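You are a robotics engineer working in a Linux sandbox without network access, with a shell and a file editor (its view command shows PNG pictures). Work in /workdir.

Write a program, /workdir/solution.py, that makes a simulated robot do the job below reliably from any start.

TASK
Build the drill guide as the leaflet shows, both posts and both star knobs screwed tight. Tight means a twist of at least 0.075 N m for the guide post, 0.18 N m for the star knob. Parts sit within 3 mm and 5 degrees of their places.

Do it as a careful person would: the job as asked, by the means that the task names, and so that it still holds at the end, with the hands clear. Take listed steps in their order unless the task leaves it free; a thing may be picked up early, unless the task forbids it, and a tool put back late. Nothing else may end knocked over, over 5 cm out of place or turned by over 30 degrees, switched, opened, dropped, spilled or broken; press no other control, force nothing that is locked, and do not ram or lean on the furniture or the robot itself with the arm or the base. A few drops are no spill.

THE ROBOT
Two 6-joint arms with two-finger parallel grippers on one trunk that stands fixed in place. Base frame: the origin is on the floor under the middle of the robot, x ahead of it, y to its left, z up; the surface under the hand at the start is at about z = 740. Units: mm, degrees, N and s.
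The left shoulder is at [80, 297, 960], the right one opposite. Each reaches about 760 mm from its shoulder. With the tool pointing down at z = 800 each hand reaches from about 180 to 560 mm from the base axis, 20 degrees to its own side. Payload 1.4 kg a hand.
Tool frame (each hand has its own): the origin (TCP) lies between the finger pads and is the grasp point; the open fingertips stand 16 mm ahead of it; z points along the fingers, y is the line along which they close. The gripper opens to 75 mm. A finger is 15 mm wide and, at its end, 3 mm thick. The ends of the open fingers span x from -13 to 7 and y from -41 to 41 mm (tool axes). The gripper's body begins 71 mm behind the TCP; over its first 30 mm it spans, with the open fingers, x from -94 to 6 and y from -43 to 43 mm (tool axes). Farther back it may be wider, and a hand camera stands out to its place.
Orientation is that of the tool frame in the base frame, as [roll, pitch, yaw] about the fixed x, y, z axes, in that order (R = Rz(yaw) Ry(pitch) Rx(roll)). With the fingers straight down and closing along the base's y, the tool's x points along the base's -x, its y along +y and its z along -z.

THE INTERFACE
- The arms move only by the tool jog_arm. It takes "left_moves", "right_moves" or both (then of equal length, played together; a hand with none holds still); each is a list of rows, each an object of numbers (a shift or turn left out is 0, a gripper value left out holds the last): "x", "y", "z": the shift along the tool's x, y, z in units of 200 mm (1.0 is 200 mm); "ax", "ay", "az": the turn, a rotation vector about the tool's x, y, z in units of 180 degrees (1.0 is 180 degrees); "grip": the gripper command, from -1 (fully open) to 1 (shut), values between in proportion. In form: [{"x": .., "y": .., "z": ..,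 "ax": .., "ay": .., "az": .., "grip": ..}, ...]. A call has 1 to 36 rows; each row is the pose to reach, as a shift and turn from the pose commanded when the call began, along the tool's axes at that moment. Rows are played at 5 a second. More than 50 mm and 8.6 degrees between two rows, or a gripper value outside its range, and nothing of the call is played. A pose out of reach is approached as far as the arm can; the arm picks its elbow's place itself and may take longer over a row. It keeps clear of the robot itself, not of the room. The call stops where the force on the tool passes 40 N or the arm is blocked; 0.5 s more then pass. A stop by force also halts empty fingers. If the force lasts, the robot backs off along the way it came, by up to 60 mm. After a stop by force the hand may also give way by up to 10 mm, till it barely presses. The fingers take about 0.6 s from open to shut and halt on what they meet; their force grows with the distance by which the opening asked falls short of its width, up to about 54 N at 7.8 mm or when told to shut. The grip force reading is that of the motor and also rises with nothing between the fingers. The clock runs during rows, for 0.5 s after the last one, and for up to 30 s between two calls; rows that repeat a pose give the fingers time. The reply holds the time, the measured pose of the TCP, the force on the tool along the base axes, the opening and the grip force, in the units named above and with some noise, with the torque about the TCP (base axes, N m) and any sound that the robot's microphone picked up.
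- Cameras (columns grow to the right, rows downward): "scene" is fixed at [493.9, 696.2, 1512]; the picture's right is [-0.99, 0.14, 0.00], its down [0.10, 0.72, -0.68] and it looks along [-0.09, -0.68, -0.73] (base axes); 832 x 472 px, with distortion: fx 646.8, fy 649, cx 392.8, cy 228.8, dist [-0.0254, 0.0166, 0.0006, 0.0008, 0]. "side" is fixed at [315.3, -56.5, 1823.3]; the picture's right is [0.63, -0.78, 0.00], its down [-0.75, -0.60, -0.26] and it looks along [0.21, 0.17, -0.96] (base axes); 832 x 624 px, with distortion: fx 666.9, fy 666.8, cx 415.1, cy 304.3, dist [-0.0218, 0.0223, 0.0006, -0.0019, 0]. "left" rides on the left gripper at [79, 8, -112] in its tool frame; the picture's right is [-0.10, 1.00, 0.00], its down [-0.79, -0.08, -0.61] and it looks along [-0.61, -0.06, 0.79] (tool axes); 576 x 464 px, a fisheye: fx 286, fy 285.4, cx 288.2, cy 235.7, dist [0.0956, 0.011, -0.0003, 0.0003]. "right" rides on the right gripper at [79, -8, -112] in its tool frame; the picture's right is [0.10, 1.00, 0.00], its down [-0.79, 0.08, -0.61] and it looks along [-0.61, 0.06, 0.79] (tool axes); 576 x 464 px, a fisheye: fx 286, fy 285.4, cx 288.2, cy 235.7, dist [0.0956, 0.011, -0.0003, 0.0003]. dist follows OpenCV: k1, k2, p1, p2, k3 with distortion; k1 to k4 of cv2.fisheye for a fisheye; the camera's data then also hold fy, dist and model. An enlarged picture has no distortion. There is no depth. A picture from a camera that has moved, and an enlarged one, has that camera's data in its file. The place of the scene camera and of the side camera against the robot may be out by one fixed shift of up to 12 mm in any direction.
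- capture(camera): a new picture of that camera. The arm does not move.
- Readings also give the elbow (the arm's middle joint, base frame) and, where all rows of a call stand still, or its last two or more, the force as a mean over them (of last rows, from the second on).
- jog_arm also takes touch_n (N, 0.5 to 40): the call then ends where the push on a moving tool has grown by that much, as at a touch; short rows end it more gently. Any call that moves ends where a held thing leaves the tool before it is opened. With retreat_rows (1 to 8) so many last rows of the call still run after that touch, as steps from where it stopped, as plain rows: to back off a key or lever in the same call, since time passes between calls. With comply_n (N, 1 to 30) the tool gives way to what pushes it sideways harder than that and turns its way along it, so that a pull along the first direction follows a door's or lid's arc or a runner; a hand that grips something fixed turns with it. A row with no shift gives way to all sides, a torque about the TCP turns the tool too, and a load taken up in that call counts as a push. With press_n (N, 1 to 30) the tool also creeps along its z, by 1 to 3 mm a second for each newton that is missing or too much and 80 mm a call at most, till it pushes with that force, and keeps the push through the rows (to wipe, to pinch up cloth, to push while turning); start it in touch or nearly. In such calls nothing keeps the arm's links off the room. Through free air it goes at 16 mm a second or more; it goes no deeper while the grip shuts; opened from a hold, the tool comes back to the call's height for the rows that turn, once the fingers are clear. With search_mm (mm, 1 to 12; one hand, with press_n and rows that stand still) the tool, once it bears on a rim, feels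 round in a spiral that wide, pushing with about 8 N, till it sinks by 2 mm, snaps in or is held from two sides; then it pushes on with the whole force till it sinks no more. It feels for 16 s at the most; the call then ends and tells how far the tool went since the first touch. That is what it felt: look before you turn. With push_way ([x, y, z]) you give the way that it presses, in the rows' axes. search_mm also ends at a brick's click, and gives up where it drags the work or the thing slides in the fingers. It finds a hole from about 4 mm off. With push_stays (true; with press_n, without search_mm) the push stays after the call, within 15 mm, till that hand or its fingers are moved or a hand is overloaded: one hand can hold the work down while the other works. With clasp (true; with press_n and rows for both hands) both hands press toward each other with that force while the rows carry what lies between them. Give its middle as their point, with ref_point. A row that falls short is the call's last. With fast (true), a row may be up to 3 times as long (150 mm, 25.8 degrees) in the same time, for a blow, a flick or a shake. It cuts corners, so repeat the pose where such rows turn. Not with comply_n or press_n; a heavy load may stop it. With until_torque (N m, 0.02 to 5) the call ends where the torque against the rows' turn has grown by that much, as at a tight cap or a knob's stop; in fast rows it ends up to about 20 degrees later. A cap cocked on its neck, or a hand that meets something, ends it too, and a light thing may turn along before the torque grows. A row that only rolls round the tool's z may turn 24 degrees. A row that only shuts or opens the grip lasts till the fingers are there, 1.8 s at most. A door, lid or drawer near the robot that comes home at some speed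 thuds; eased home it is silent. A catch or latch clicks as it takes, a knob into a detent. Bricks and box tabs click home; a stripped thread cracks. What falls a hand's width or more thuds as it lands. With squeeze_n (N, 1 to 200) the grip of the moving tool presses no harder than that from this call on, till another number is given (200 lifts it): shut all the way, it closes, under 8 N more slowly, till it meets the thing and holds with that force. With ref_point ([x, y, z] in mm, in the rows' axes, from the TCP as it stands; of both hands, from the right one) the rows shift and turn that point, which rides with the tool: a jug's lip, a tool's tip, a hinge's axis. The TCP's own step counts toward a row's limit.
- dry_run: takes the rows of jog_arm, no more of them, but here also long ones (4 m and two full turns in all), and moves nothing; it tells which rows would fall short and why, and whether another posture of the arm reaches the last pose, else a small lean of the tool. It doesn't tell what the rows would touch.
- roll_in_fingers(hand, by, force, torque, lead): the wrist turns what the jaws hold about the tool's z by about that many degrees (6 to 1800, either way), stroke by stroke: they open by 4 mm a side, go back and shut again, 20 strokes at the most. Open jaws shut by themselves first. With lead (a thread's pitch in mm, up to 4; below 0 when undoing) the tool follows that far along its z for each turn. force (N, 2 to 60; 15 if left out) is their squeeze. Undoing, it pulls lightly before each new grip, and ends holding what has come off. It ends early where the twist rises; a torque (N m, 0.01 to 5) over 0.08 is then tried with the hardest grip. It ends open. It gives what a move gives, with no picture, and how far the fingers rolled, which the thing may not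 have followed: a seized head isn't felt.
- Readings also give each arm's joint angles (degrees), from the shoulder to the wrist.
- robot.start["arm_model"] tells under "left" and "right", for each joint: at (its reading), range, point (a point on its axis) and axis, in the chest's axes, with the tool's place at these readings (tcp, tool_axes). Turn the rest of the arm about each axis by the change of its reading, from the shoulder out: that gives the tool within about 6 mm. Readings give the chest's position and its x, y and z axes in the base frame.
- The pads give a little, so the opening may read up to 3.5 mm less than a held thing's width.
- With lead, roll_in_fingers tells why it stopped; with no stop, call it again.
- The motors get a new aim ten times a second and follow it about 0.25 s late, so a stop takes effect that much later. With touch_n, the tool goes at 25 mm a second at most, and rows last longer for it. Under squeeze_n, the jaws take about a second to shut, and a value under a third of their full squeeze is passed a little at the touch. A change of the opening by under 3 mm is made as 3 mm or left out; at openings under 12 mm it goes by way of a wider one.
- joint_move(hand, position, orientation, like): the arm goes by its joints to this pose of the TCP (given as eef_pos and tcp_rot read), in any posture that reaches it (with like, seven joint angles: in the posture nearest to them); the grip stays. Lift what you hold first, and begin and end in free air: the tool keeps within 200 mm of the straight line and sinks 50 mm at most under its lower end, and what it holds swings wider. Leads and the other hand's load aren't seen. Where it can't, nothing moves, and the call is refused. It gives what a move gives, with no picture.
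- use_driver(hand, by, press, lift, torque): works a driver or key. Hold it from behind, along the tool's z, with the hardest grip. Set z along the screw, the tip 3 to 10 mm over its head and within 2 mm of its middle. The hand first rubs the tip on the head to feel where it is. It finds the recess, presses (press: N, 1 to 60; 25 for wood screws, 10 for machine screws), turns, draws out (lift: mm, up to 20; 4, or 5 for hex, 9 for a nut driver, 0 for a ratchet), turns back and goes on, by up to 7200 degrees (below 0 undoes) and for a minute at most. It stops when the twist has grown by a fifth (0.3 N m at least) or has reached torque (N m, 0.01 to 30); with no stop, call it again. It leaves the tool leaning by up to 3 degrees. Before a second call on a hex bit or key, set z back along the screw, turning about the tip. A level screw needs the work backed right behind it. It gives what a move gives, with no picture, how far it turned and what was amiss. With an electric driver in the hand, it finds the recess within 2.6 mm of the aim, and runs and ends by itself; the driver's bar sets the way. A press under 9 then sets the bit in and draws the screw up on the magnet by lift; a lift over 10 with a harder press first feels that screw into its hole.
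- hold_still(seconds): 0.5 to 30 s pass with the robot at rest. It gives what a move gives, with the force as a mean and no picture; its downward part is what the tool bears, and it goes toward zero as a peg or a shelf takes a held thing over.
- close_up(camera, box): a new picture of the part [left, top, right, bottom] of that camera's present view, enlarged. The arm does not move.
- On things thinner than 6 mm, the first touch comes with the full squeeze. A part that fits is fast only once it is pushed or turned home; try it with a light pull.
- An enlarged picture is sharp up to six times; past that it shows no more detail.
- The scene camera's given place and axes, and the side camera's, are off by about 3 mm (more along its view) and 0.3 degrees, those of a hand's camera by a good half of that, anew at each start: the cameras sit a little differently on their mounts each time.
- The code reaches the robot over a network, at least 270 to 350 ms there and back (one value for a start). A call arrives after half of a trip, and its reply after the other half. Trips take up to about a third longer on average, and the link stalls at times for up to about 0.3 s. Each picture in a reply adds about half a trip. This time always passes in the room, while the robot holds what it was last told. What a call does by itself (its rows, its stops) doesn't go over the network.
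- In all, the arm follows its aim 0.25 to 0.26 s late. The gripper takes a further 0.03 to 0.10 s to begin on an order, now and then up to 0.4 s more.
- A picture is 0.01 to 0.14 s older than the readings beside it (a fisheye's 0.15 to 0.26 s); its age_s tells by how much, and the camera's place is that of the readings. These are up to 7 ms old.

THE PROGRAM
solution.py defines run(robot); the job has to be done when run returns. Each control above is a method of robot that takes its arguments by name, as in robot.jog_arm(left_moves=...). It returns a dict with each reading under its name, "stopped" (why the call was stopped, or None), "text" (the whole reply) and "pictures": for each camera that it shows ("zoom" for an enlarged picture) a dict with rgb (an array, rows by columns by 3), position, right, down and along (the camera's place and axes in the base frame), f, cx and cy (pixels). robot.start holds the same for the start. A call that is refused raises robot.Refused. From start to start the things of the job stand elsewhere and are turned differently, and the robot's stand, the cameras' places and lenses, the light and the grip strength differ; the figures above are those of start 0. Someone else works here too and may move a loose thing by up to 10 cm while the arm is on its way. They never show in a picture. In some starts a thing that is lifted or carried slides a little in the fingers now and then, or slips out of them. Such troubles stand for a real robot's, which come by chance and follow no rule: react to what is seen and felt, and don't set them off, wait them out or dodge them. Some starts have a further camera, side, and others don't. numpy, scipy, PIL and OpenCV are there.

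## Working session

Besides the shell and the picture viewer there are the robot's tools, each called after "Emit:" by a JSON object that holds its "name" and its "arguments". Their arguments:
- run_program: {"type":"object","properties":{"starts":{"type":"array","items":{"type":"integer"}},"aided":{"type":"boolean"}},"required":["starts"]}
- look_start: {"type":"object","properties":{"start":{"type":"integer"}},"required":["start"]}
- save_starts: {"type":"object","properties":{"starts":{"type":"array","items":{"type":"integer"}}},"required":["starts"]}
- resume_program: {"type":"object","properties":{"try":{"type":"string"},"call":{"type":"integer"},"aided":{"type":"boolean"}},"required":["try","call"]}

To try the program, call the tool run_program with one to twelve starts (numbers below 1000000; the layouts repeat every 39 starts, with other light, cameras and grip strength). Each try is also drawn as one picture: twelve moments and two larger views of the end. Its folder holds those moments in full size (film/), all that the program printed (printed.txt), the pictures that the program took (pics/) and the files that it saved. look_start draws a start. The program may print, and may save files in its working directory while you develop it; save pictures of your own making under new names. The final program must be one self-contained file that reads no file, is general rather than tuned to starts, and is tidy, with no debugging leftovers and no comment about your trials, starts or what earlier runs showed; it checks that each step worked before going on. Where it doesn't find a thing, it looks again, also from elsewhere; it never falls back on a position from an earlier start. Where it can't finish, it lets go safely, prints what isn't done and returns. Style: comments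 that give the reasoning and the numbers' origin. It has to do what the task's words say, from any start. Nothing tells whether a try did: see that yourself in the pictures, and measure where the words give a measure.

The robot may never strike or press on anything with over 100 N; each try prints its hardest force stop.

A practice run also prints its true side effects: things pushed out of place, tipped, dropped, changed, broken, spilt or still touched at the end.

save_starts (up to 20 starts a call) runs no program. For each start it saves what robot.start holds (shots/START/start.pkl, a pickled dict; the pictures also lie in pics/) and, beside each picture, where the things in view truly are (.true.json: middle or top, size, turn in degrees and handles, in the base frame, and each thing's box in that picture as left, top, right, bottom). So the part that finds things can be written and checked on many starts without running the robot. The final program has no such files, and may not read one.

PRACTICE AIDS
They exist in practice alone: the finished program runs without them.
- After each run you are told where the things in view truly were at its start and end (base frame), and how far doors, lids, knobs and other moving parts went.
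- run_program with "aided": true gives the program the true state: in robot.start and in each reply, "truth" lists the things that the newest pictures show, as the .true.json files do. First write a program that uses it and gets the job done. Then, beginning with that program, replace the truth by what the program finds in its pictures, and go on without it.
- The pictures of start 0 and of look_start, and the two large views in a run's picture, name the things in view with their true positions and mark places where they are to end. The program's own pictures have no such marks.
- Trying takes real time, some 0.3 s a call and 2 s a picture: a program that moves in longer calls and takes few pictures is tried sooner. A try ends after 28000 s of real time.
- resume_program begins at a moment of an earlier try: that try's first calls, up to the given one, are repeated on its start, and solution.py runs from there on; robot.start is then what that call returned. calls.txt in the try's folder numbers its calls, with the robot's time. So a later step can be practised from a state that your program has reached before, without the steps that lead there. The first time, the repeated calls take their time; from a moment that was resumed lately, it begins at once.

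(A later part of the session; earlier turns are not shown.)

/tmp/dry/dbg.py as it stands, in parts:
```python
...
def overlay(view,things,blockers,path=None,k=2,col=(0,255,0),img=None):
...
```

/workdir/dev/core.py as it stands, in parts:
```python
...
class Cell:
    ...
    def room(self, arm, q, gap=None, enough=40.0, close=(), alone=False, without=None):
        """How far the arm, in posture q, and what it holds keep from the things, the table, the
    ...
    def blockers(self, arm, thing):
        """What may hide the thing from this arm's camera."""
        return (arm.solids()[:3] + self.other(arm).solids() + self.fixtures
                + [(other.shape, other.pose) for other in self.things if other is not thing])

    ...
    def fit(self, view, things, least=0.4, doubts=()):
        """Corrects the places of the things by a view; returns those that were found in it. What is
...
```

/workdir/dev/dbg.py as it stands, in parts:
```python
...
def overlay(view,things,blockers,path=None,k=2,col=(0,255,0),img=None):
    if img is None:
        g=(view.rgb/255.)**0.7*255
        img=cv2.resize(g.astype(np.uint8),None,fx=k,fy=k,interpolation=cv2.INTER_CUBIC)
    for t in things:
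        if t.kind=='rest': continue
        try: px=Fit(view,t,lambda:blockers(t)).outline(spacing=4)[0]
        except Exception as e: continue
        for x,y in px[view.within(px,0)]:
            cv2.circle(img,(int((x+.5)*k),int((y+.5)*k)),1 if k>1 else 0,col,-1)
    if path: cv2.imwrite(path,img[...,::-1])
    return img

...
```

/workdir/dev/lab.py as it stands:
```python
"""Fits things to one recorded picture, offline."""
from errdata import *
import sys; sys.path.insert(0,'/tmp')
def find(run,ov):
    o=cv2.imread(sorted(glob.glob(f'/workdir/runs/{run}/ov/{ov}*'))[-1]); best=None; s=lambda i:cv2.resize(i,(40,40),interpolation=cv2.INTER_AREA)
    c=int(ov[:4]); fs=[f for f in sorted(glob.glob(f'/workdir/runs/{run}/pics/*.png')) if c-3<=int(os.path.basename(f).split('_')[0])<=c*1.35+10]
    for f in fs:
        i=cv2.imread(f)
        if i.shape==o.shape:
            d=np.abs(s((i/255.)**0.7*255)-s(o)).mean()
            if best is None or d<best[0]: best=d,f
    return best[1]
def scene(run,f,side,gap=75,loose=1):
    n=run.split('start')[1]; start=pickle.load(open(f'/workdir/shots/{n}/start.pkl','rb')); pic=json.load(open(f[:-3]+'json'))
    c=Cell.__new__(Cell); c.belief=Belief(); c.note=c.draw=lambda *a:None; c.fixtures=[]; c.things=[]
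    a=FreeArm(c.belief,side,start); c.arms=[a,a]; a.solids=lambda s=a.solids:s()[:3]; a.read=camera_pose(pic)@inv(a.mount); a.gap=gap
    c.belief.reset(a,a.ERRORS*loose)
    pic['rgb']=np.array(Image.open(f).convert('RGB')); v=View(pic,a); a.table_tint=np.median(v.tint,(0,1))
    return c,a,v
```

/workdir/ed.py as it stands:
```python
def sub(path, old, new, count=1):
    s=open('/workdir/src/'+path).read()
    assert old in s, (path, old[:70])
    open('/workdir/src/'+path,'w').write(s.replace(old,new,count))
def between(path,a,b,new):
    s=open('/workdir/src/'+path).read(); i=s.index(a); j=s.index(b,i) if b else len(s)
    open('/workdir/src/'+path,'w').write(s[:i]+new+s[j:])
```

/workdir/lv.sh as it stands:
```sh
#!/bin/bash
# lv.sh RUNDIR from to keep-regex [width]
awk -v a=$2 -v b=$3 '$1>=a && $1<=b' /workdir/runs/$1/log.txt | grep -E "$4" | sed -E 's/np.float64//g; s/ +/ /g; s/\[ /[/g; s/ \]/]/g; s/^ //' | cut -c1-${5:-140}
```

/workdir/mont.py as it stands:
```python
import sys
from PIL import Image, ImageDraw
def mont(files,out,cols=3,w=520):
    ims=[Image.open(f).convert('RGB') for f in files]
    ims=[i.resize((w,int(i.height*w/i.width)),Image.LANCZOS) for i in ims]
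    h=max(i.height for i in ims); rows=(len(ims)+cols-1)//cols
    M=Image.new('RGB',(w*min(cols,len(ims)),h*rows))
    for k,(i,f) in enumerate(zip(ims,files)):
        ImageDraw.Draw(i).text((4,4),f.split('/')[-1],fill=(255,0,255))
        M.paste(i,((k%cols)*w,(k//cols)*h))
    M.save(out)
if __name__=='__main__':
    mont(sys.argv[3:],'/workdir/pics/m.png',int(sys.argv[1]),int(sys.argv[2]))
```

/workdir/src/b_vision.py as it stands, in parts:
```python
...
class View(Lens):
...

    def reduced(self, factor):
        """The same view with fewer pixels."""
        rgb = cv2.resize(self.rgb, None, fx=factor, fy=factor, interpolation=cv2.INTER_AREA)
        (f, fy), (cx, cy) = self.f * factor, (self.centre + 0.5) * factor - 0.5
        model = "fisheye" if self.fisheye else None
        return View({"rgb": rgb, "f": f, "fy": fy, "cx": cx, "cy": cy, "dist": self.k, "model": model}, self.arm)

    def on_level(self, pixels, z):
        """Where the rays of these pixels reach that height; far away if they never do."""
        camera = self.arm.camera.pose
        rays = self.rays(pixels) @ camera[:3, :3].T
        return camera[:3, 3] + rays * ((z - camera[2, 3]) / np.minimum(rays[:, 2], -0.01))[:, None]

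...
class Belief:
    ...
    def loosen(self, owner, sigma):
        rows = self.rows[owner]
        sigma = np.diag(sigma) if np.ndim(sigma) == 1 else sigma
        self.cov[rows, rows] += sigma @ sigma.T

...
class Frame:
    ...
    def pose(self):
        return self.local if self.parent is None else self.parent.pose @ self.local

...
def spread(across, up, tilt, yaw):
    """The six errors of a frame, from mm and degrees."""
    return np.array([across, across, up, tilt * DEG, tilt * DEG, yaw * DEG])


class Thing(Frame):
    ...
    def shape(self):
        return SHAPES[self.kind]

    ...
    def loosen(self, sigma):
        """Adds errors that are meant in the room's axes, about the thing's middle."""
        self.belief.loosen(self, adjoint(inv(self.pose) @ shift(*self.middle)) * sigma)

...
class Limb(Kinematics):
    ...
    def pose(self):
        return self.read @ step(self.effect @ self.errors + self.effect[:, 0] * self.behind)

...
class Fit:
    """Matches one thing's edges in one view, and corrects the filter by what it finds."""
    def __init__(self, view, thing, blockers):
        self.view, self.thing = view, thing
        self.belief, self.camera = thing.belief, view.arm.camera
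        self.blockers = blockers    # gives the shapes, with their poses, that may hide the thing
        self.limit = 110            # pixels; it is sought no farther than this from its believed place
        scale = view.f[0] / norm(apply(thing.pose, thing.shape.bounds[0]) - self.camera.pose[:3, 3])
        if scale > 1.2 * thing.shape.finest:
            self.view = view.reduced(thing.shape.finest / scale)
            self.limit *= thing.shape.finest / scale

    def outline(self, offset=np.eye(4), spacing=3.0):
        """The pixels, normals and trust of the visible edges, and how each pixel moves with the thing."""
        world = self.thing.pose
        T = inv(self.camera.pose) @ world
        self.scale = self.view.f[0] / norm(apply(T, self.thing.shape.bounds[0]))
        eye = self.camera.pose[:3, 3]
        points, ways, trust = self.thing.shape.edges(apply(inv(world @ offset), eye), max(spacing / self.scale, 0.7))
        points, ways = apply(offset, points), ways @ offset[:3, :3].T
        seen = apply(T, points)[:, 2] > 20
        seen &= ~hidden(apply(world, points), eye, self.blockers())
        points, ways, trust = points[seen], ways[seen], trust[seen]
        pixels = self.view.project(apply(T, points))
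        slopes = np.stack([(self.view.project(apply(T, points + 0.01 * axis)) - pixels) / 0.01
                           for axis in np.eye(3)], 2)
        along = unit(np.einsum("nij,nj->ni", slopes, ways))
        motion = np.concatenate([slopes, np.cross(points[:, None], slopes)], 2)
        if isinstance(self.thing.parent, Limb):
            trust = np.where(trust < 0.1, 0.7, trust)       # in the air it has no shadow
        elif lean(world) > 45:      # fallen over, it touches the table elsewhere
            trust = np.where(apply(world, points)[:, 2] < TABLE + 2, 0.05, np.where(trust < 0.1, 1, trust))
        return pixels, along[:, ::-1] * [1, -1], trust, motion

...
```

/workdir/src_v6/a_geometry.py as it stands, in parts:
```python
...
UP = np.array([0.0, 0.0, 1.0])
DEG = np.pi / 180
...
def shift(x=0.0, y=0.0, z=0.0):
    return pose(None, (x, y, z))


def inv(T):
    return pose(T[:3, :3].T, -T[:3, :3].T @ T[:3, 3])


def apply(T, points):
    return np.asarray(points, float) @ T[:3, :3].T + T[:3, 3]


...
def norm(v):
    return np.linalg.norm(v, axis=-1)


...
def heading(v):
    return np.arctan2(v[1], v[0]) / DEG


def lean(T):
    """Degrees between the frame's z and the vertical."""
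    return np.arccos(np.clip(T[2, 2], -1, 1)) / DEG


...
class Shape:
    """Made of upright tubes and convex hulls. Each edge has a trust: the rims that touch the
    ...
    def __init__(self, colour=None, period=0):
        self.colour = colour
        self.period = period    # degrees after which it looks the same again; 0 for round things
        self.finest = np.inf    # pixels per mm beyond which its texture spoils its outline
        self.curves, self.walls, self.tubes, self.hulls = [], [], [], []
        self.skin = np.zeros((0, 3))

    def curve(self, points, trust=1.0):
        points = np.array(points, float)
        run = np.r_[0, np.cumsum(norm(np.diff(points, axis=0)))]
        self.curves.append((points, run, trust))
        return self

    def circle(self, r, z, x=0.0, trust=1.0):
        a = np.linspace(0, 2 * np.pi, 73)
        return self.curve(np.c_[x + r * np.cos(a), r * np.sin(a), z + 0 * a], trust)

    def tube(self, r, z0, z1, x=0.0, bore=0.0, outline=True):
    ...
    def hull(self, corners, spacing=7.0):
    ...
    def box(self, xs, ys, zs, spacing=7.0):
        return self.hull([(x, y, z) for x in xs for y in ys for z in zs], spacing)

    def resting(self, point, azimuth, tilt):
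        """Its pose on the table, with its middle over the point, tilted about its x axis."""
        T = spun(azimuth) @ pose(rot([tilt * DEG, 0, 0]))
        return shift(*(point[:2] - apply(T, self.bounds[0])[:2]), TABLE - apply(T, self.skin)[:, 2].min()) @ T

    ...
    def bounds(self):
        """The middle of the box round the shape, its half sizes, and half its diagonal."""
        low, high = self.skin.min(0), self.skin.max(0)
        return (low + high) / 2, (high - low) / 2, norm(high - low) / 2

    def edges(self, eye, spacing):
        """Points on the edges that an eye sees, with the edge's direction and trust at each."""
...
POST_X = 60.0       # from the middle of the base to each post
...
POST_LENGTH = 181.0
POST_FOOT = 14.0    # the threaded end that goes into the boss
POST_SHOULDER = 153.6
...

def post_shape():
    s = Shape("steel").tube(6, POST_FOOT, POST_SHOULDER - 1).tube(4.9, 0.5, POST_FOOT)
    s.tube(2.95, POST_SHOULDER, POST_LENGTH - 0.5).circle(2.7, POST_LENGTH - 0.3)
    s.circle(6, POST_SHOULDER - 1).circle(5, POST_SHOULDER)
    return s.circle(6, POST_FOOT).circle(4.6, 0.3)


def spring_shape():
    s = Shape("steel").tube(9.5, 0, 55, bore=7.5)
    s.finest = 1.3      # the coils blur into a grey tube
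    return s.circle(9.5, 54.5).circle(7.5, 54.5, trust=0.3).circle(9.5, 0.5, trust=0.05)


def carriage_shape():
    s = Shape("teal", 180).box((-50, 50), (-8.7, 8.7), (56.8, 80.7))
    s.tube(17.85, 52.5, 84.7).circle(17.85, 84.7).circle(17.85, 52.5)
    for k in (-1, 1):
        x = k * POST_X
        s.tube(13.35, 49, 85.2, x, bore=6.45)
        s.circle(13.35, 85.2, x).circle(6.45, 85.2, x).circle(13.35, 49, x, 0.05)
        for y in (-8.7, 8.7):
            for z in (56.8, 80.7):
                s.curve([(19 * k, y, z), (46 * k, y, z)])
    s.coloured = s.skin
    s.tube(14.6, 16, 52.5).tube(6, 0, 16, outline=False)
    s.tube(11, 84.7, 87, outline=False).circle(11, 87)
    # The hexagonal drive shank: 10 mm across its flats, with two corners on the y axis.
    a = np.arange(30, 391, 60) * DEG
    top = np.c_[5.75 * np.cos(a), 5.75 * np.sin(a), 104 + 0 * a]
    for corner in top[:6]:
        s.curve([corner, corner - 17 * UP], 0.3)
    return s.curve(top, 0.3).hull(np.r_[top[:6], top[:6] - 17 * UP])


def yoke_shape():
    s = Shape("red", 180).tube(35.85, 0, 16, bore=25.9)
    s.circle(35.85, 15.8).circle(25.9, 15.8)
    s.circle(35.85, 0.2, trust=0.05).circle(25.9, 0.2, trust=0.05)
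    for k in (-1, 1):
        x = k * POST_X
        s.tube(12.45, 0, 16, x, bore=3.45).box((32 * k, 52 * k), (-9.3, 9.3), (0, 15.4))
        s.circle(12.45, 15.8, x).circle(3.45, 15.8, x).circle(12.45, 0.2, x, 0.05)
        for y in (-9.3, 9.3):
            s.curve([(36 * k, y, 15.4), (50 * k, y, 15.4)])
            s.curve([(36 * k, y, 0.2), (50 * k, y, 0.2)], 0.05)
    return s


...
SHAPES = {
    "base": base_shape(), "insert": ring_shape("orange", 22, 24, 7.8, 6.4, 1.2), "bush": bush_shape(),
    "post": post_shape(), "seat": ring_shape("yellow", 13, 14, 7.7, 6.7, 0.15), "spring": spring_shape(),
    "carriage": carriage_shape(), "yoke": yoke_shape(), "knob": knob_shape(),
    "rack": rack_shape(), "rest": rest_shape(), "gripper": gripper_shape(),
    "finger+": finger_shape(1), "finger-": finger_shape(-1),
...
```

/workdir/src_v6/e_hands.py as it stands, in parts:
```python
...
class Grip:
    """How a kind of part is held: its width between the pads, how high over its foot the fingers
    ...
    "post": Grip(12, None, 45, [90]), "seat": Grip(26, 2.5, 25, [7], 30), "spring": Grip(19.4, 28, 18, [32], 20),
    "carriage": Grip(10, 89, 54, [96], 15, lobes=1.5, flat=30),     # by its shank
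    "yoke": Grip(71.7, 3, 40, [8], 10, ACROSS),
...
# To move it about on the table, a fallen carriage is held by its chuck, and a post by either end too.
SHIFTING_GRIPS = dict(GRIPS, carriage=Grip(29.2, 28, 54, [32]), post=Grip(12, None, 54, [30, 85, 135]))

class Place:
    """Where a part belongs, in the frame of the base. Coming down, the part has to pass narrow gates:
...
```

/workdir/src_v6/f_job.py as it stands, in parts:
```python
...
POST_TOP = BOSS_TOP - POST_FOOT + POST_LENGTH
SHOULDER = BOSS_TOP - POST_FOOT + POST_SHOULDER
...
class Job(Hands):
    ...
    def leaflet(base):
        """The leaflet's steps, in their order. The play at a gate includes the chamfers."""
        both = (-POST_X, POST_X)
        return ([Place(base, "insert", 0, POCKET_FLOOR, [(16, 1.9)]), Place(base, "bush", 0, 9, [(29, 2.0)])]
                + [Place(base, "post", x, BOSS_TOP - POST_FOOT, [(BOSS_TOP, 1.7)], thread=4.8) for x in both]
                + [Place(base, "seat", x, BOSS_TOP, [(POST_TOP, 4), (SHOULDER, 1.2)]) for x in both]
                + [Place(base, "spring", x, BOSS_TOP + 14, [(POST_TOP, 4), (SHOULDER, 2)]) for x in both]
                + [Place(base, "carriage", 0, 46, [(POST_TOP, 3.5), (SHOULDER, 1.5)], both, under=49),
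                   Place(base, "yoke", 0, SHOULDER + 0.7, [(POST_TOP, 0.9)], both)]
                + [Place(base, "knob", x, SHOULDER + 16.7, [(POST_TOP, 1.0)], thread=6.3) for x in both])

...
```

View /workdir/pics/m.png

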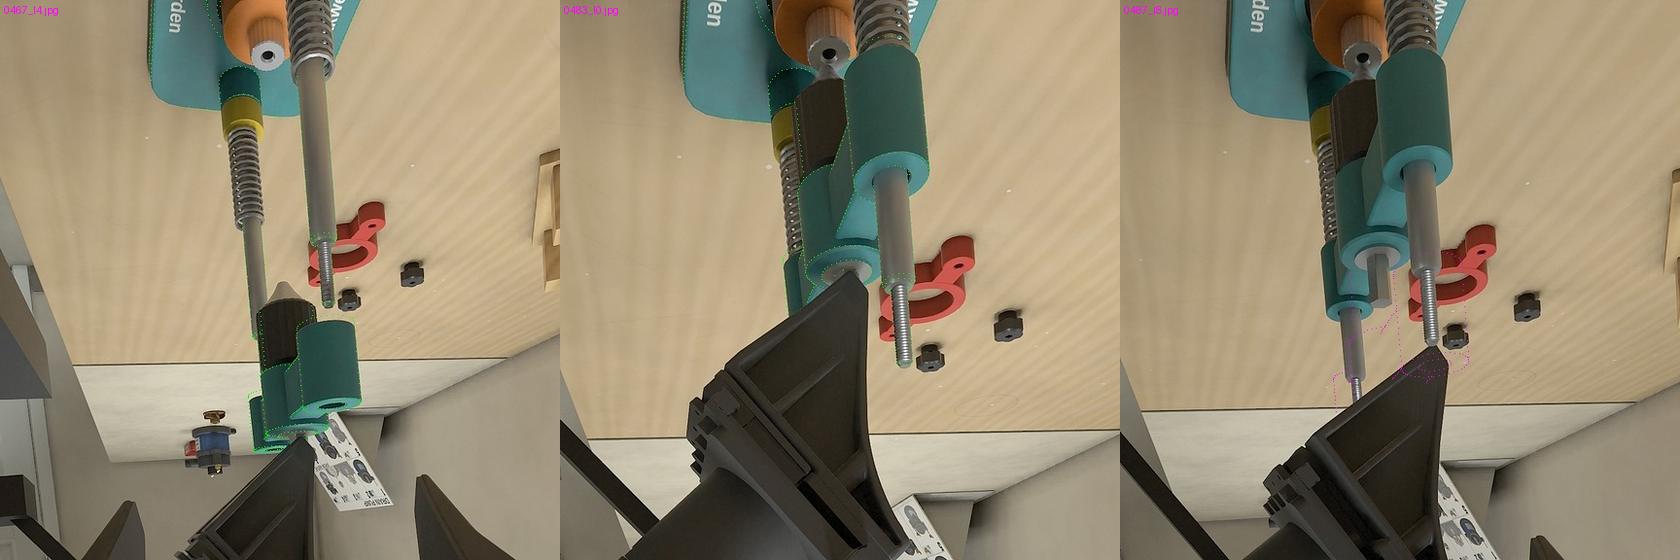

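```bash
cd /workdir; python3 - <<'E'
from ed import *
between('a_geometry.py','def carriage_shape','def yoke_shape','''def carriage_shape():
    s = Shape("teal", 180).box((-50, 50), (-8.6, 8.6), (52, 76.7))
    s.tube(17.6, 47.7, 81).circle(17.6, 81).circle(17.6, 47.7, trust=0.3)
    for k in (-1, 1):
        x = k * POST_X
        s.tube(13.35, 48, 81, x, bore=6.45)
        s.circle(13.35, 81, x).circle(6.45, 81, x).circle(13.35, 48, x, 0.05).circle(6.45, 48, x)
        for y in (-8.6, 8.6):
            for z in (52, 76.7):
                s.curve([(19 * k, y, z), (46 * k, y, z)])
    s.coloured = s.skin
    # The chuck with its cone, and the collar on top.
    a = np.arange(30, 391, 60) * DEG
    ring = np.c_[np.cos(a), np.sin(a), 0 * a]
    s.tube(17, 16.3, 47.7).circle(13.7, 14.2).circle(3, 0).hull(np.r_[3 * ring, 13.7 * ring + 14.2 * UP])
    s.tube(11, 81, 83, outline=False).circle(11, 83)
    # The hexagonal drive shank: 10 mm across its flats, with two corners on the y axis.
    top = 5.75 * ring + 104 * UP
    for corner in top[:6]:
        s.curve([corner, corner - 21 * UP], 0.3)
    return s.curve(top, 0.3).hull(np.r_[top, top - 21 * UP])


''')
between('a_geometry.py','def post_shape','def spring_shape','''def post_shape(k=1.0):
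    """With its widths scaled by k."""
    s = Shape("steel").tube(6 * k, POST_FOOT, POST_SHOULDER - 1).tube(4.9 * k, 0.5, POST_FOOT)
    s.tube(2.95 * k, POST_SHOULDER, POST_LENGTH - 0.5).circle(2.7 * k, POST_LENGTH - 0.3)
    s.circle(6 * k, POST_SHOULDER - 1).circle(5 * k, POST_SHOULDER)
    return s.circle(6 * k, POST_FOOT).circle(4.6 * k, 0.3)


def sheen_shape():
    """A lying post mirrors the table on its flanks, and is grey only where it mirrors the room. By the
    law of reflection, that strip looks like a post 0.7 times as wide and 0.4 radii higher."""
    s = post_shape(0.7)
    s.finest, s.raised = 1.8, 2.3
    return s


''')
sub('a_geometry.py','''        self.curves, self.walls''','''        self.raised = 0.0       # mm that it seems to lie higher than it does
        self.curves, self.walls''')
sub('a_geometry.py','''    "carriage": carriage_shape(),''','''    "sheen": sheen_shape(), "carriage": carriage_shape(),''')
sub('b_vision.py','''    def reduced(self, factor):
        """The same view with fewer pixels."""
        rgb = cv2.resize(self.rgb, None, fx=factor, fy=factor, interpolation=cv2.INTER_AREA)
''','''    def reduced(self, factor, hues_only):
        """The same view with fewer pixels; with hues only, it has neither shadows nor highlights."""
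        rgb = np.exp(self.log - self.log.mean(2, keepdims=True)) ** 2 * 60 if hues_only else self.rgb
        rgb = cv2.resize(rgb, None, fx=factor, fy=factor, interpolation=cv2.INTER_AREA)
''')
sub('b_vision.py','''        self.limit = 110            # pixels; it is sought no farther than this from its believed place
        scale = view.f[0] / norm(apply(thing.pose, thing.shape.bounds[0]) - self.camera.pose[:3, 3])
        if scale > 1.2 * thing.shape.finest:
            self.view = view.reduced(thing.shape.finest / scale)
            self.limit *= thing.shape.finest / scale
''','''        self.limit = 110            # pixels; it is sought no farther than this from its believed place
        sheen = thing.kind == "post" and thing.parent is None and lean(thing.pose) > 45
        self.shape = SHAPES["sheen"] if sheen else thing.shape
        factor = min(self.shape.finest * norm(thing.middle - self.camera.pose[:3, 3]) / view.f[0], 1)
        if factor < 0.83 or sheen:
            self.view = view.reduced(factor, sheen)
            self.limit *= factor
''')
sub('b_vision.py','''        world = self.thing.pose
        T = inv(self.camera.pose) @ world
        self.scale = self.view.f[0] / norm(apply(T, self.thing.shape.bounds[0]))
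        eye = self.camera.pose[:3, 3]
        points, ways, trust = self.thing.shape.edges(''','''        world = shift(z=self.shape.raised) @ self.thing.pose
        T = inv(self.camera.pose) @ world
        self.scale = self.view.f[0] / norm(apply(T, self.shape.bounds[0]))
        eye = self.camera.pose[:3, 3]
        points, ways, trust = self.shape.edges(''')
sub('e_hands.py','"carriage": Grip(10, 89, 54, [96], 15','"carriage": Grip(10, 85.5, 54, [94], 15')
sub('e_hands.py','carriage=Grip(29.2, 28, 54, [32])','carriage=Grip(34, 28, 54, [28])')
sub('f_job.py','Place(base, "carriage", 0, 46, [(POST_TOP, 3.5), (SHOULDER, 1.5)], both, under=49)','Place(base, "carriage", 0, 47, [(POST_TOP, 3.5), (SHOULDER, 1.5)], both, under=48)')
E
./build.sh; cd dev; python3 - <<'E'
s=open('dbg.py').read()
s=s.replace("""        try: px=Fit(view,t,lambda:blockers(t)).outline(spacing=4)[0]
""","""        try: F=Fit(view,t,lambda:blockers(t)); F.view=view; px=F.outline(spacing=4)[0]
""")
open('dbg.py','w').write(s)
E
cat > /tmp/t11.py <<'E'
import sys; sys.path.insert(0,'/workdir/dev')
from lab import *
ims=[]; rng=np.random.default_rng(0)
for run,f,side,gap,p,yaw in [('031_start23','422_zoom','left',26,(400,248),-93),('031_start24','323_zoom','left',26,(405,251),95),('031_start25','250_zoom','left',26,None,None),('031_start25','310_zoom','left',26,None,None)]:
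    f=f'/workdir/runs/{run}/pics/{f}.png'; res=[]
    for flip in(0,180):
      for k in range(4):
        c,a,v=scene(run,f,side,gap,.4)
        m=v.tint[...,1]-v.tint[...,0]; m=m-np.median(m)>0.25; m[:,:240]=m[:,330:]=0; m[470:]=0
        if '310' in f: m[340:]=0
        px=np.argwhere(m)[:,::-1]; g=v.on_level(px,746)[:,:2]; w=np.linalg.eigh(np.cov(g.T))[1][:,1]
        e=v.on_level([px[px[:,1].argmax() if '310' not in f else px[:,1].argmin()]],746)[0,:2]; w*=np.sign(w@(g.mean(0)-e))
        T=SHAPES['post'].resting(e+90*w+rng.normal(0,2,2),heading(w)+90+flip+rng.normal(0,1),90)
        t=Thing(c.belief,'post',None,T,np.zeros(6)); t.loosen(spread(4,1,1,2)); c.things=[t]; c.fit(v,[t],0.1); res.append((t.support,flip,c,v,t))
    print([('%.2f'%r[0],r[1]) for r in res]); s,_,c,v,t=max(res,key=lambda r:r[0]); print([np.round(apply(inv(r[3].arm.camera.pose),r[4].middle),1) for r in res if r[1]==_])
    ims.append(overlay(v,[t],lambda t:[],k=2)[:1000,400:750])
cv2.imwrite('/workdir/pics/m.png',np.hstack(ims)[...,::-1])
E
python3 /tmp/t11.py
```

```text
[('0.53', 0), ('0.54', 0), ('0.54', 0), ('0.53', 0), ('0.49', 180), ('0.49', 180), ('0.49', 180), ('0.49', 180)]
[array([  -7.2, -114.8,  187.8]), array([  -7.2, -114.9,  188.1]), array([  -7.2, -114.7,  188.1]), array([  -7.2, -115.1,  188. ])]
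[('0.32', 0), ('0.32', 0), ('0.32', 0), ('0.32', 0), ('0.39', 180), ('0.38', 180), ('0.39', 180), ('0.39', 180)]
[array([ -9.2, -94. , 186.4]), array([ -9.1, -93.8, 186.8]), array([ -9.2, -93.7, 186.5]), array([ -9.2, -94. , 186.5])]
[('0.46', 0), ('0.46', 0), ('0.45', 0), ('0.46', 0), ('0.36', 180), ('0.35', 180), ('0.36', 180), ('0.36', 180)]
[array([  -5.3, -111.2,  167.7]), array([  -5.4, -111.3,  166.1]), array([  -5.4, -111.5,  166.5]), array([  -5.3, -111.4,  167.9])]
[('0.36', 0), ('0.33', 0), ('0.35', 0), ('0.34', 0), ('0.46', 180), ('0.46', 180), ('0.46', 180), ('0.47', 180)]
[array([ -0.6, -54. , 186.6]), array([ -0.6, -54. , 186.6]), array([ -0.6, -54.1, 186.6]), array([ -0.6, -54. , 186.6])]
```

```bash
cd /workdir; for cfg in "1.8 2 0.7" "1.2 2 0.7" "1.2 4 0.7" "1.2 4 0.62" "0.9 4 0.65" "1.8 4 0.62"; do set -- $cfg; sed -i -E "s/s.finest, s.raised = [0-9.]+/s.finest, s.raised = $1/; s/s = post_shape\(0[0-9.]+\)/s = post_shape($3)/" src/a_geometry.py; sed -i -E "s/\)\) \*\* [0-9] \* 60/)) ** $2 * 60/" src/b_vision.py; ./build.sh; echo $cfg $(cd dev; python3 /tmp/t11.py | grep -v array | sed -E "s/[][(),']//g" | awk '{printf "%s/%s  ", $1,$9}'); done
```

```text
1.8 2 0.7 0.53/0.49 0.32/0.39 0.46/0.36 0.36/0.46
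1.2 2 0.7 0.66/0.58 0.47/0.58 0.60/0.49 0.45/0.53
1.2 4 0.7 0.78/0.65 0.57/0.73 0.74/0.64 0.57/0.73
1.2 4 0.62 0.77/0.63 0.61/0.70 0.62/0.55 0.51/0.70
0.9 4 0.65 0.84/0.70 0.68/0.76 0.80/0.67 0.61/0.79
1.8 4 0.62 0.66/0.54 0.52/0.58 0.47/0.36 0.32/0.48
```

View /workdir/pics/m.png

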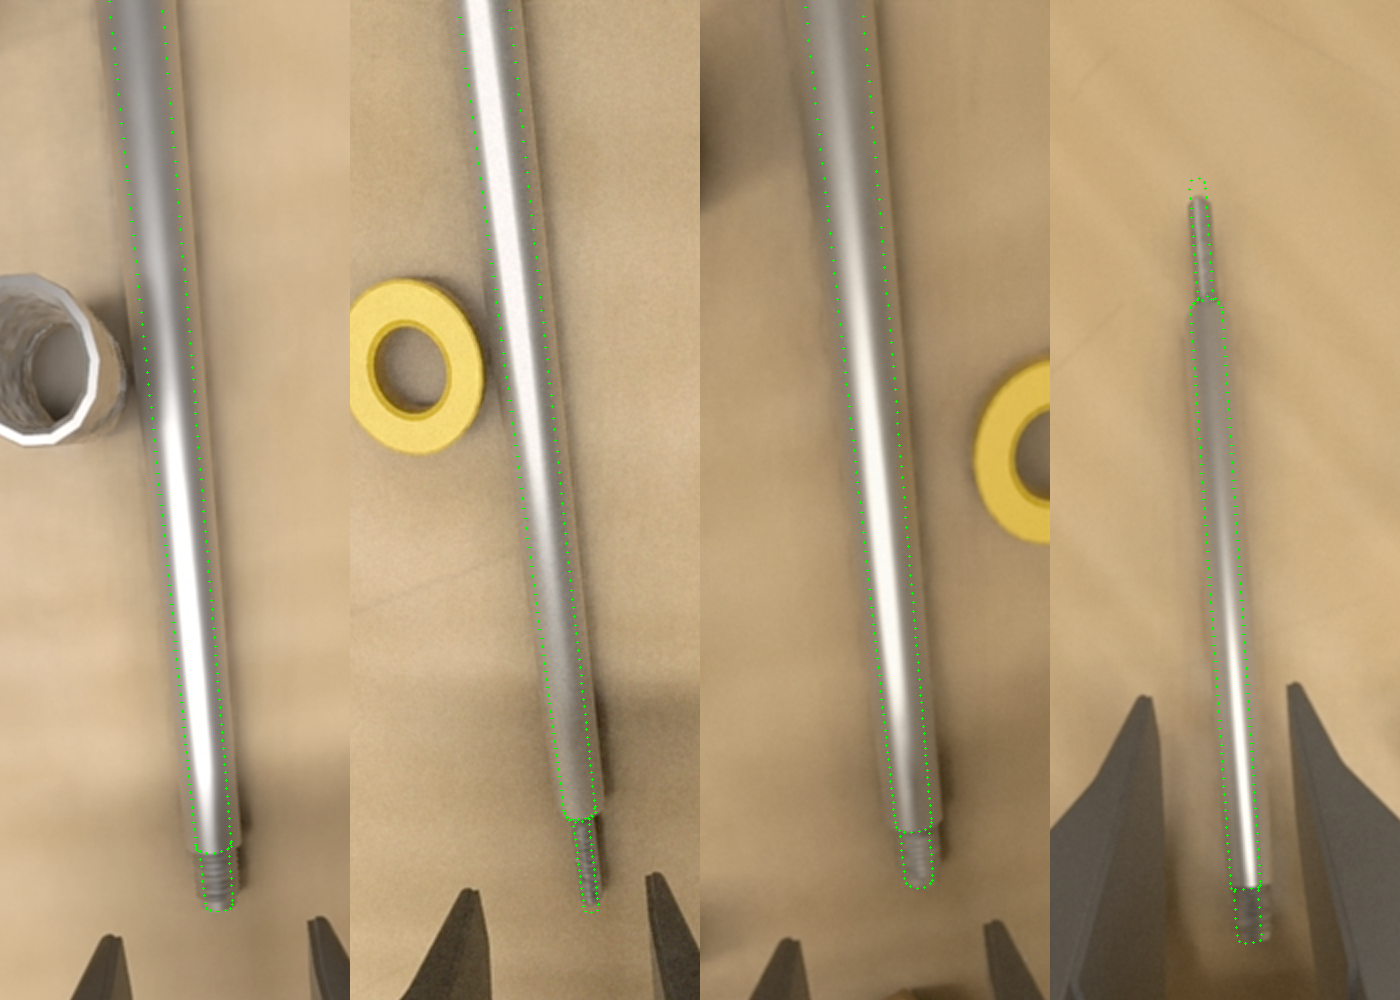

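```bash
cd /workdir; sed -i -E "s/s.finest, s.raised = [0-9.]+/s.finest, s.raised = 1.1/; s/s = post_shape\(0[0-9.]+\)/s = post_shape(0.7)/" src/a_geometry.py; ./build.sh; for s in 22:111:160 25:132:137 26:687:724 27:916:961 29:774:840; do IFS=: read n a b <<<$s; echo "== $n"; ./lv.sh 031_start$n $a $b 'relay|plan|FAILED|(bush|knob) believed|TRUTH|closed|STOP' 135 | tail -n 7; done; for n in 22 23 25; do grep -E 'TRUTH moved (seat|rack|spring)' runs/031_start$n/log.txt | sed -E 's/ +/ /g' | head -4; done
```

```text
== 22
111 158 FAILED the bush was dropped
124 180 bush believed [795.53 151.51 749.28] foot 746.5 lean 80.0 true [571. 40. 790.] [774. 806.] 0 -123.0
152 218 FAILED the bush is nowhere to be seen
152 218 FAILED the bush can't be brought to its place from where it seems to be
== 25
132 176 FAILED the bush was dropped
135 180 bush believed [371.78 9.77 756.99] foot 754.2 lean 80.0 true [622. 37. 790.] [774. 806.] 0 -78.0
135 180 FAILED the bush can't be brought to its place from where it seems to be
== 26
687 1233 FAILED the knob was dropped
694 1238 knob believed [319.59 10.37 753.61] foot 754.8 lean 97.0 true [357. -102. 754.] [737. 771.] 156 -122.0
694 1238 plan knob right -0.61 (240, 10, None, 0)
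701 1253 knob believed [540.65 -377.02 749.92] foot 740.0 lean 0.0 true [529. -379. 750.] [740. 760.] 0 34.0
702 1256 closed 27.9 33.9 [0.37 -0.26 0.5]
704 1258 knob believed [538.74 -376.3 793.08] foot 783.2 lean 0.1 true [528. -377. 792.] [782. 802.] 0 34.0
723 1283 FAILED the knob can't be brought to its place from where it seems to be
== 27
916 1598 FAILED the knob was dropped
960 1662 knob believed [400.33 27.59 761.51] foot 761.3 lean 88.7 true [364. -49. 938.] [928. 948.] 0 71.0
960 1662 FAILED the knob can't be brought to its place from where it seems to be
== 29
774 1408 FAILED the knob was dropped
790 1430 knob believed [483.09 -178.89 751.2] foot 751.7 lean 93.1 true [399. -206. 750.] [740. 760.] 180 34.0
790 1430 plan knob right -0.8 (240, 20, None, 0)
808 1460 knob believed [583.87 -338.96 749.92] foot 740.0 lean 0.0 true [562. -335. 750.] [740. 760.] 0 30.0
809 1463 closed 27.9 30.9 [-3.05 0.19 0.32]
811 1466 knob believed [582.61 -336.34 795.21] foot 785.3 lean 0.3 true [561. -332. 795.] [785. 805.] 0 30.0
838 1502 FAILED the knob can't be brought to its place from where it seems to be
235 361 TRUTH moved rack [ 431. -125. 757.] tilt 0 yaw -97.0
287 436 TRUTH moved seat [430. 146. 747.] tilt 0 yaw 49.0
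160 252 TRUTH moved seat [395. 127. 747.] tilt 0 yaw 15.0
```

```bash
cd /workdir; ./lv.sh 031_start22 201 236 'relay|plan|FAILED|post believed|TRUTH|closed|STOP|travel|lifted' 125 | head -20; R=runs/031_start; python3 mont.py 4 400 $(ls ${R}22/ov/0124* | tail -1) $(ls ${R}25/ov/0135* | tail -1) $(ls ${R}25/ov/0134* | tail -1) $(ls ${R}26/ov/0694* | tail -1) $(ls ${R}27/ov/0960* | tail -1) $(ls ${R}29/ov/0790* | tail -1) $(ls ${R}22/ov/021[0-4]* | tail -1) $(ls ${R}22/ov/021[6-9]* | head -1)
```

```text
201 299 FAILED the bush is nowhere to be seen
201 299 FAILED the bush can't be brought to its place from where it seems to be
201 299 travel left 1 3 [330. 400. 1030.] 18
202 306 travel right 1 5 [330. -400. 1030.] 18
203 308 plan post left -8.79 (90, 44, None, 0)
203 308 travel left 1 13 [590.87 123.73 899.92] 18
211 319 post believed [628.64 99.6 837.52] foot 747.0 lean 0.1 true [624. 92. 836.] [746. 927.] 0 -33.0
212 321 closed 11.2 35.5 [3.45 -0.82 1.37]
214 323 lifted 11.2 [-1.76 0.31 -2.87] [1.17 -0.15 -2.18 -0.28 1.44 -0.06]
214 323 post believed [625.86 100.39 875.57] foot 785.1 lean 2.3 true [622. 93. 874.] [783. 965.] 1 -33.0
214 323 travel left 2 10 [356.23 -53.67 904.23] 18
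215 327 FAILED the post was dropped
215 327 travel left 1 13 [330. 400. 1030.] 18
216 330 travel right 1 9 [400. -60. 1030.] 18
219 334 post believed [488.38 180.1 744.86] foot 744.2 lean 89.6 true [488. 173. 746.] [739. 753.] 90 89.0
219 334 plan post left -9.08 (110, 44, None, 0)
219 334 travel right 1 9 [330. -400. 1030.] 18
220 339 travel left 1 12 [620.49 164.79 899.95] 18
231 353 post believed [663.84 154.72 837.59] foot 747.1 lean 0.2 true [660. 147. 836.] [746. 927.] 0 -33.0
232 355 closed 10.9 42.1 [-0.2 -0.07 0.15]
```

View /workdir/pics/m.png

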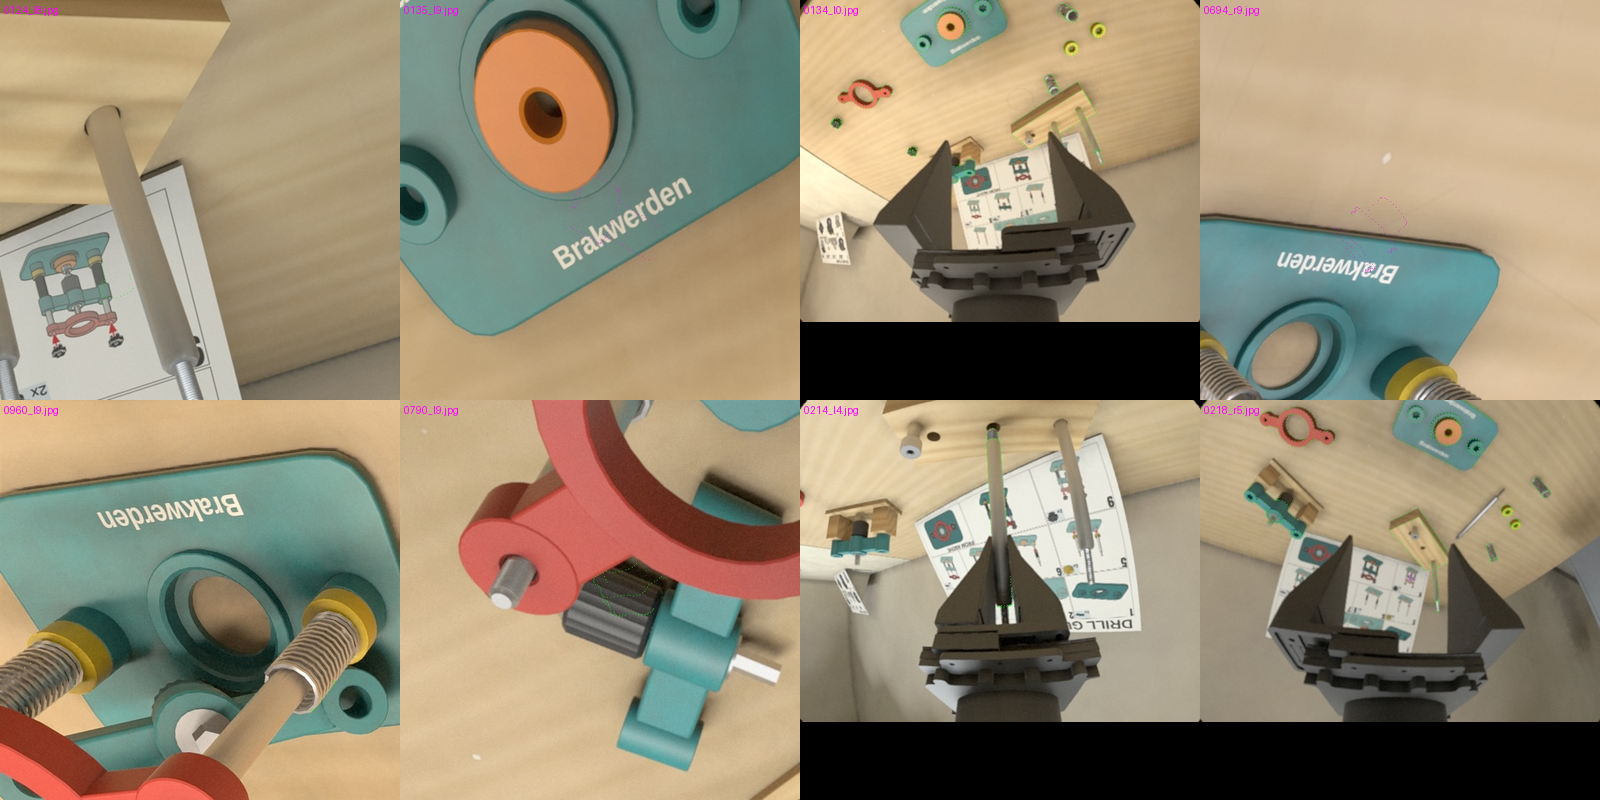

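```bash
cd /workdir; ./lv.sh 031_start22 231 237 '.' 135 | head -24; R=runs/031_start; python3 mont.py 3 500 $(ls ${R}22/ov/023[0]* | tail -1) $(ls ${R}22/ov/023[4]* | tail -1) $(ls ${R}22/ov/023[6-7]* | tail -1)
```

```text
231 353 fit left post sup 0.70 n 239 sur 0.7 col 1.00 True
231 353 post believed [663.84 154.72 837.59] foot 747.1 lean 0.2 true [660. 147. 836.] [746. 927.] 0 -33.0
231 353 at grasp [0.54 0.04 -0.42 -0.1 -0.31 0.02] [-4.6 1.2 0.] err [-2.42 6.43 6.1]
232 355 closed 10.9 42.1 [-0.2 -0.07 0.15]
234 357 fit left post sup 0.55 n 184 sur 2.4 col 1.00 True
234 357 lifted 11.2 [0.46 -0.07 -3.37] [8.37 -0.83 -4.88 0.1 4.6 -0.19]
234 357 post believed [661.91 154.7 874.71] foot 784.5 lean 4.5 true [658. 147. 847.] [756. 937.] 0 -23.0
234 357 travel left 1 10 [355.41 -55.27 907.19] 18
235 361 TRUTH moved yoke [451. -292. 748.] tilt 0 yaw -75.0
235 361 TRUTH moved bush [406. -196. 790.] tilt 0 yaw -97.0
235 361 TRUTH moved insert [350. -10. 757.] tilt 0 yaw -66.0
235 361 TRUTH moved rack [431. -125. 757.] tilt 0 yaw -97.0
235 361 TRUTH moved base [349. -10. 753.] tilt 0 yaw -97.0
236 361 fit left post sup 0.30 n 194 sur 2.7 col 1.00 False
236 361 fit left post sup 0.38 n 177 sur 2.8 col 1.00 DOUBT4False
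236 361 fit left post sup 0.67 n 200 sur 2.7 col 1.00 DOUBT12ok
237 361 fit left base sup 0.22 n 143 sur 2.1 col 0.58 False
237 361 fit left base sup 0.34 n 145 sur 3.4 col 0.57 DOUBT4False
237 361 fit left base sup 0.68 n 69 sur 1.6 col 1.00 DOUBT12ok
237 361 fit left post sup 0.68 n 201 sur 0.6 col 1.00 True
237 361 travel right 1 11 [283.24 -222.45 891.86] 18ls: cannot access 'runs/031_start22/ov/023[0]*': No such file or directory
```

View /workdir/pics/m.png

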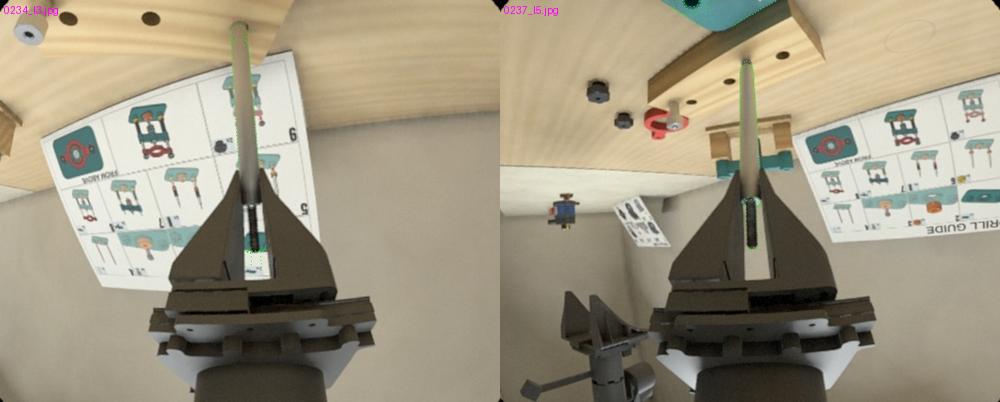

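```bash
cd /workdir; cat > /tmp/t12.py <<'E'
import re,glob,numpy as np
for f in sorted(glob.glob('runs/0[23]*/log.txt')):
    if int(f[5:8])<26: continue
    L=open(f).read().split('\n'); last=None; out=[]; n=0
    for i,l in enumerate(L):
        if 'believed' in l and 'true' in l:
            v=[np.array(x.split(),float) for x in re.findall(r'\[([^\]]*)\]',l)]
            if 'lifted' in L[i-1] and last is not None:
                n+=1; d=(v[1]-v[0])-(last[1]-last[0]); s=re.findall(r'\[([^\]]*)\]',L[i-1])[-1].split()
                s=np.array(s,float); rise=v[1][2]-last[1][2]
                if abs(d[2])>3.5 or rise<31 or np.abs(s[:3]).max()>5: out.append('%s %s rise %d unseen %.0f seen %s'%(l.split()[0],l.split()[2],rise,d[2],np.round(s).astype(int).tolist()))
            last=v
    if out: print(f[5:16],n,out)
E
python3 /tmp/t12.py | cut -c1-330
```

```text
026_start7/ 12 ['553 carriage rise 30 unseen -3 seen [-1, -1, 0, 1, 0, 0]']
029_start0/ 14 ['681 carriage rise 27 unseen -2 seen [-2, 0, 0, 0, -1, 0]']
029_start2/ 13 ['463 spring rise 39 unseen -6 seen [-6, 0, -2, 1, -2, -1]']
030_start12 13 ['462 carriage rise 28 unseen -3 seen [-1, 0, 1, 0, -1, 0]']
030_start28 13 ['468 carriage rise 30 unseen -2 seen [0, -1, 2, 0, -1, 0]']
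030_start4/ 14 ['52 base rise 27 unseen -2 seen [2, 0, 0, 0, 0, 0]', '724 carriage rise 29 unseen -3 seen [-1, 0, 1, 0, -1, 0]']
031_start22 8 ['234 post rise 11 unseen -26 seen [8, -1, -5, 0, 5, 0]']
031_start26 19 ['527 carriage rise 30 unseen -2 seen [-2, -1, 1, 1, -1, 0]']
031_start30 18 ['537 carriage rise 28 unseen -2 seen [-2, 0, 0, 8, -1, 5]']
```

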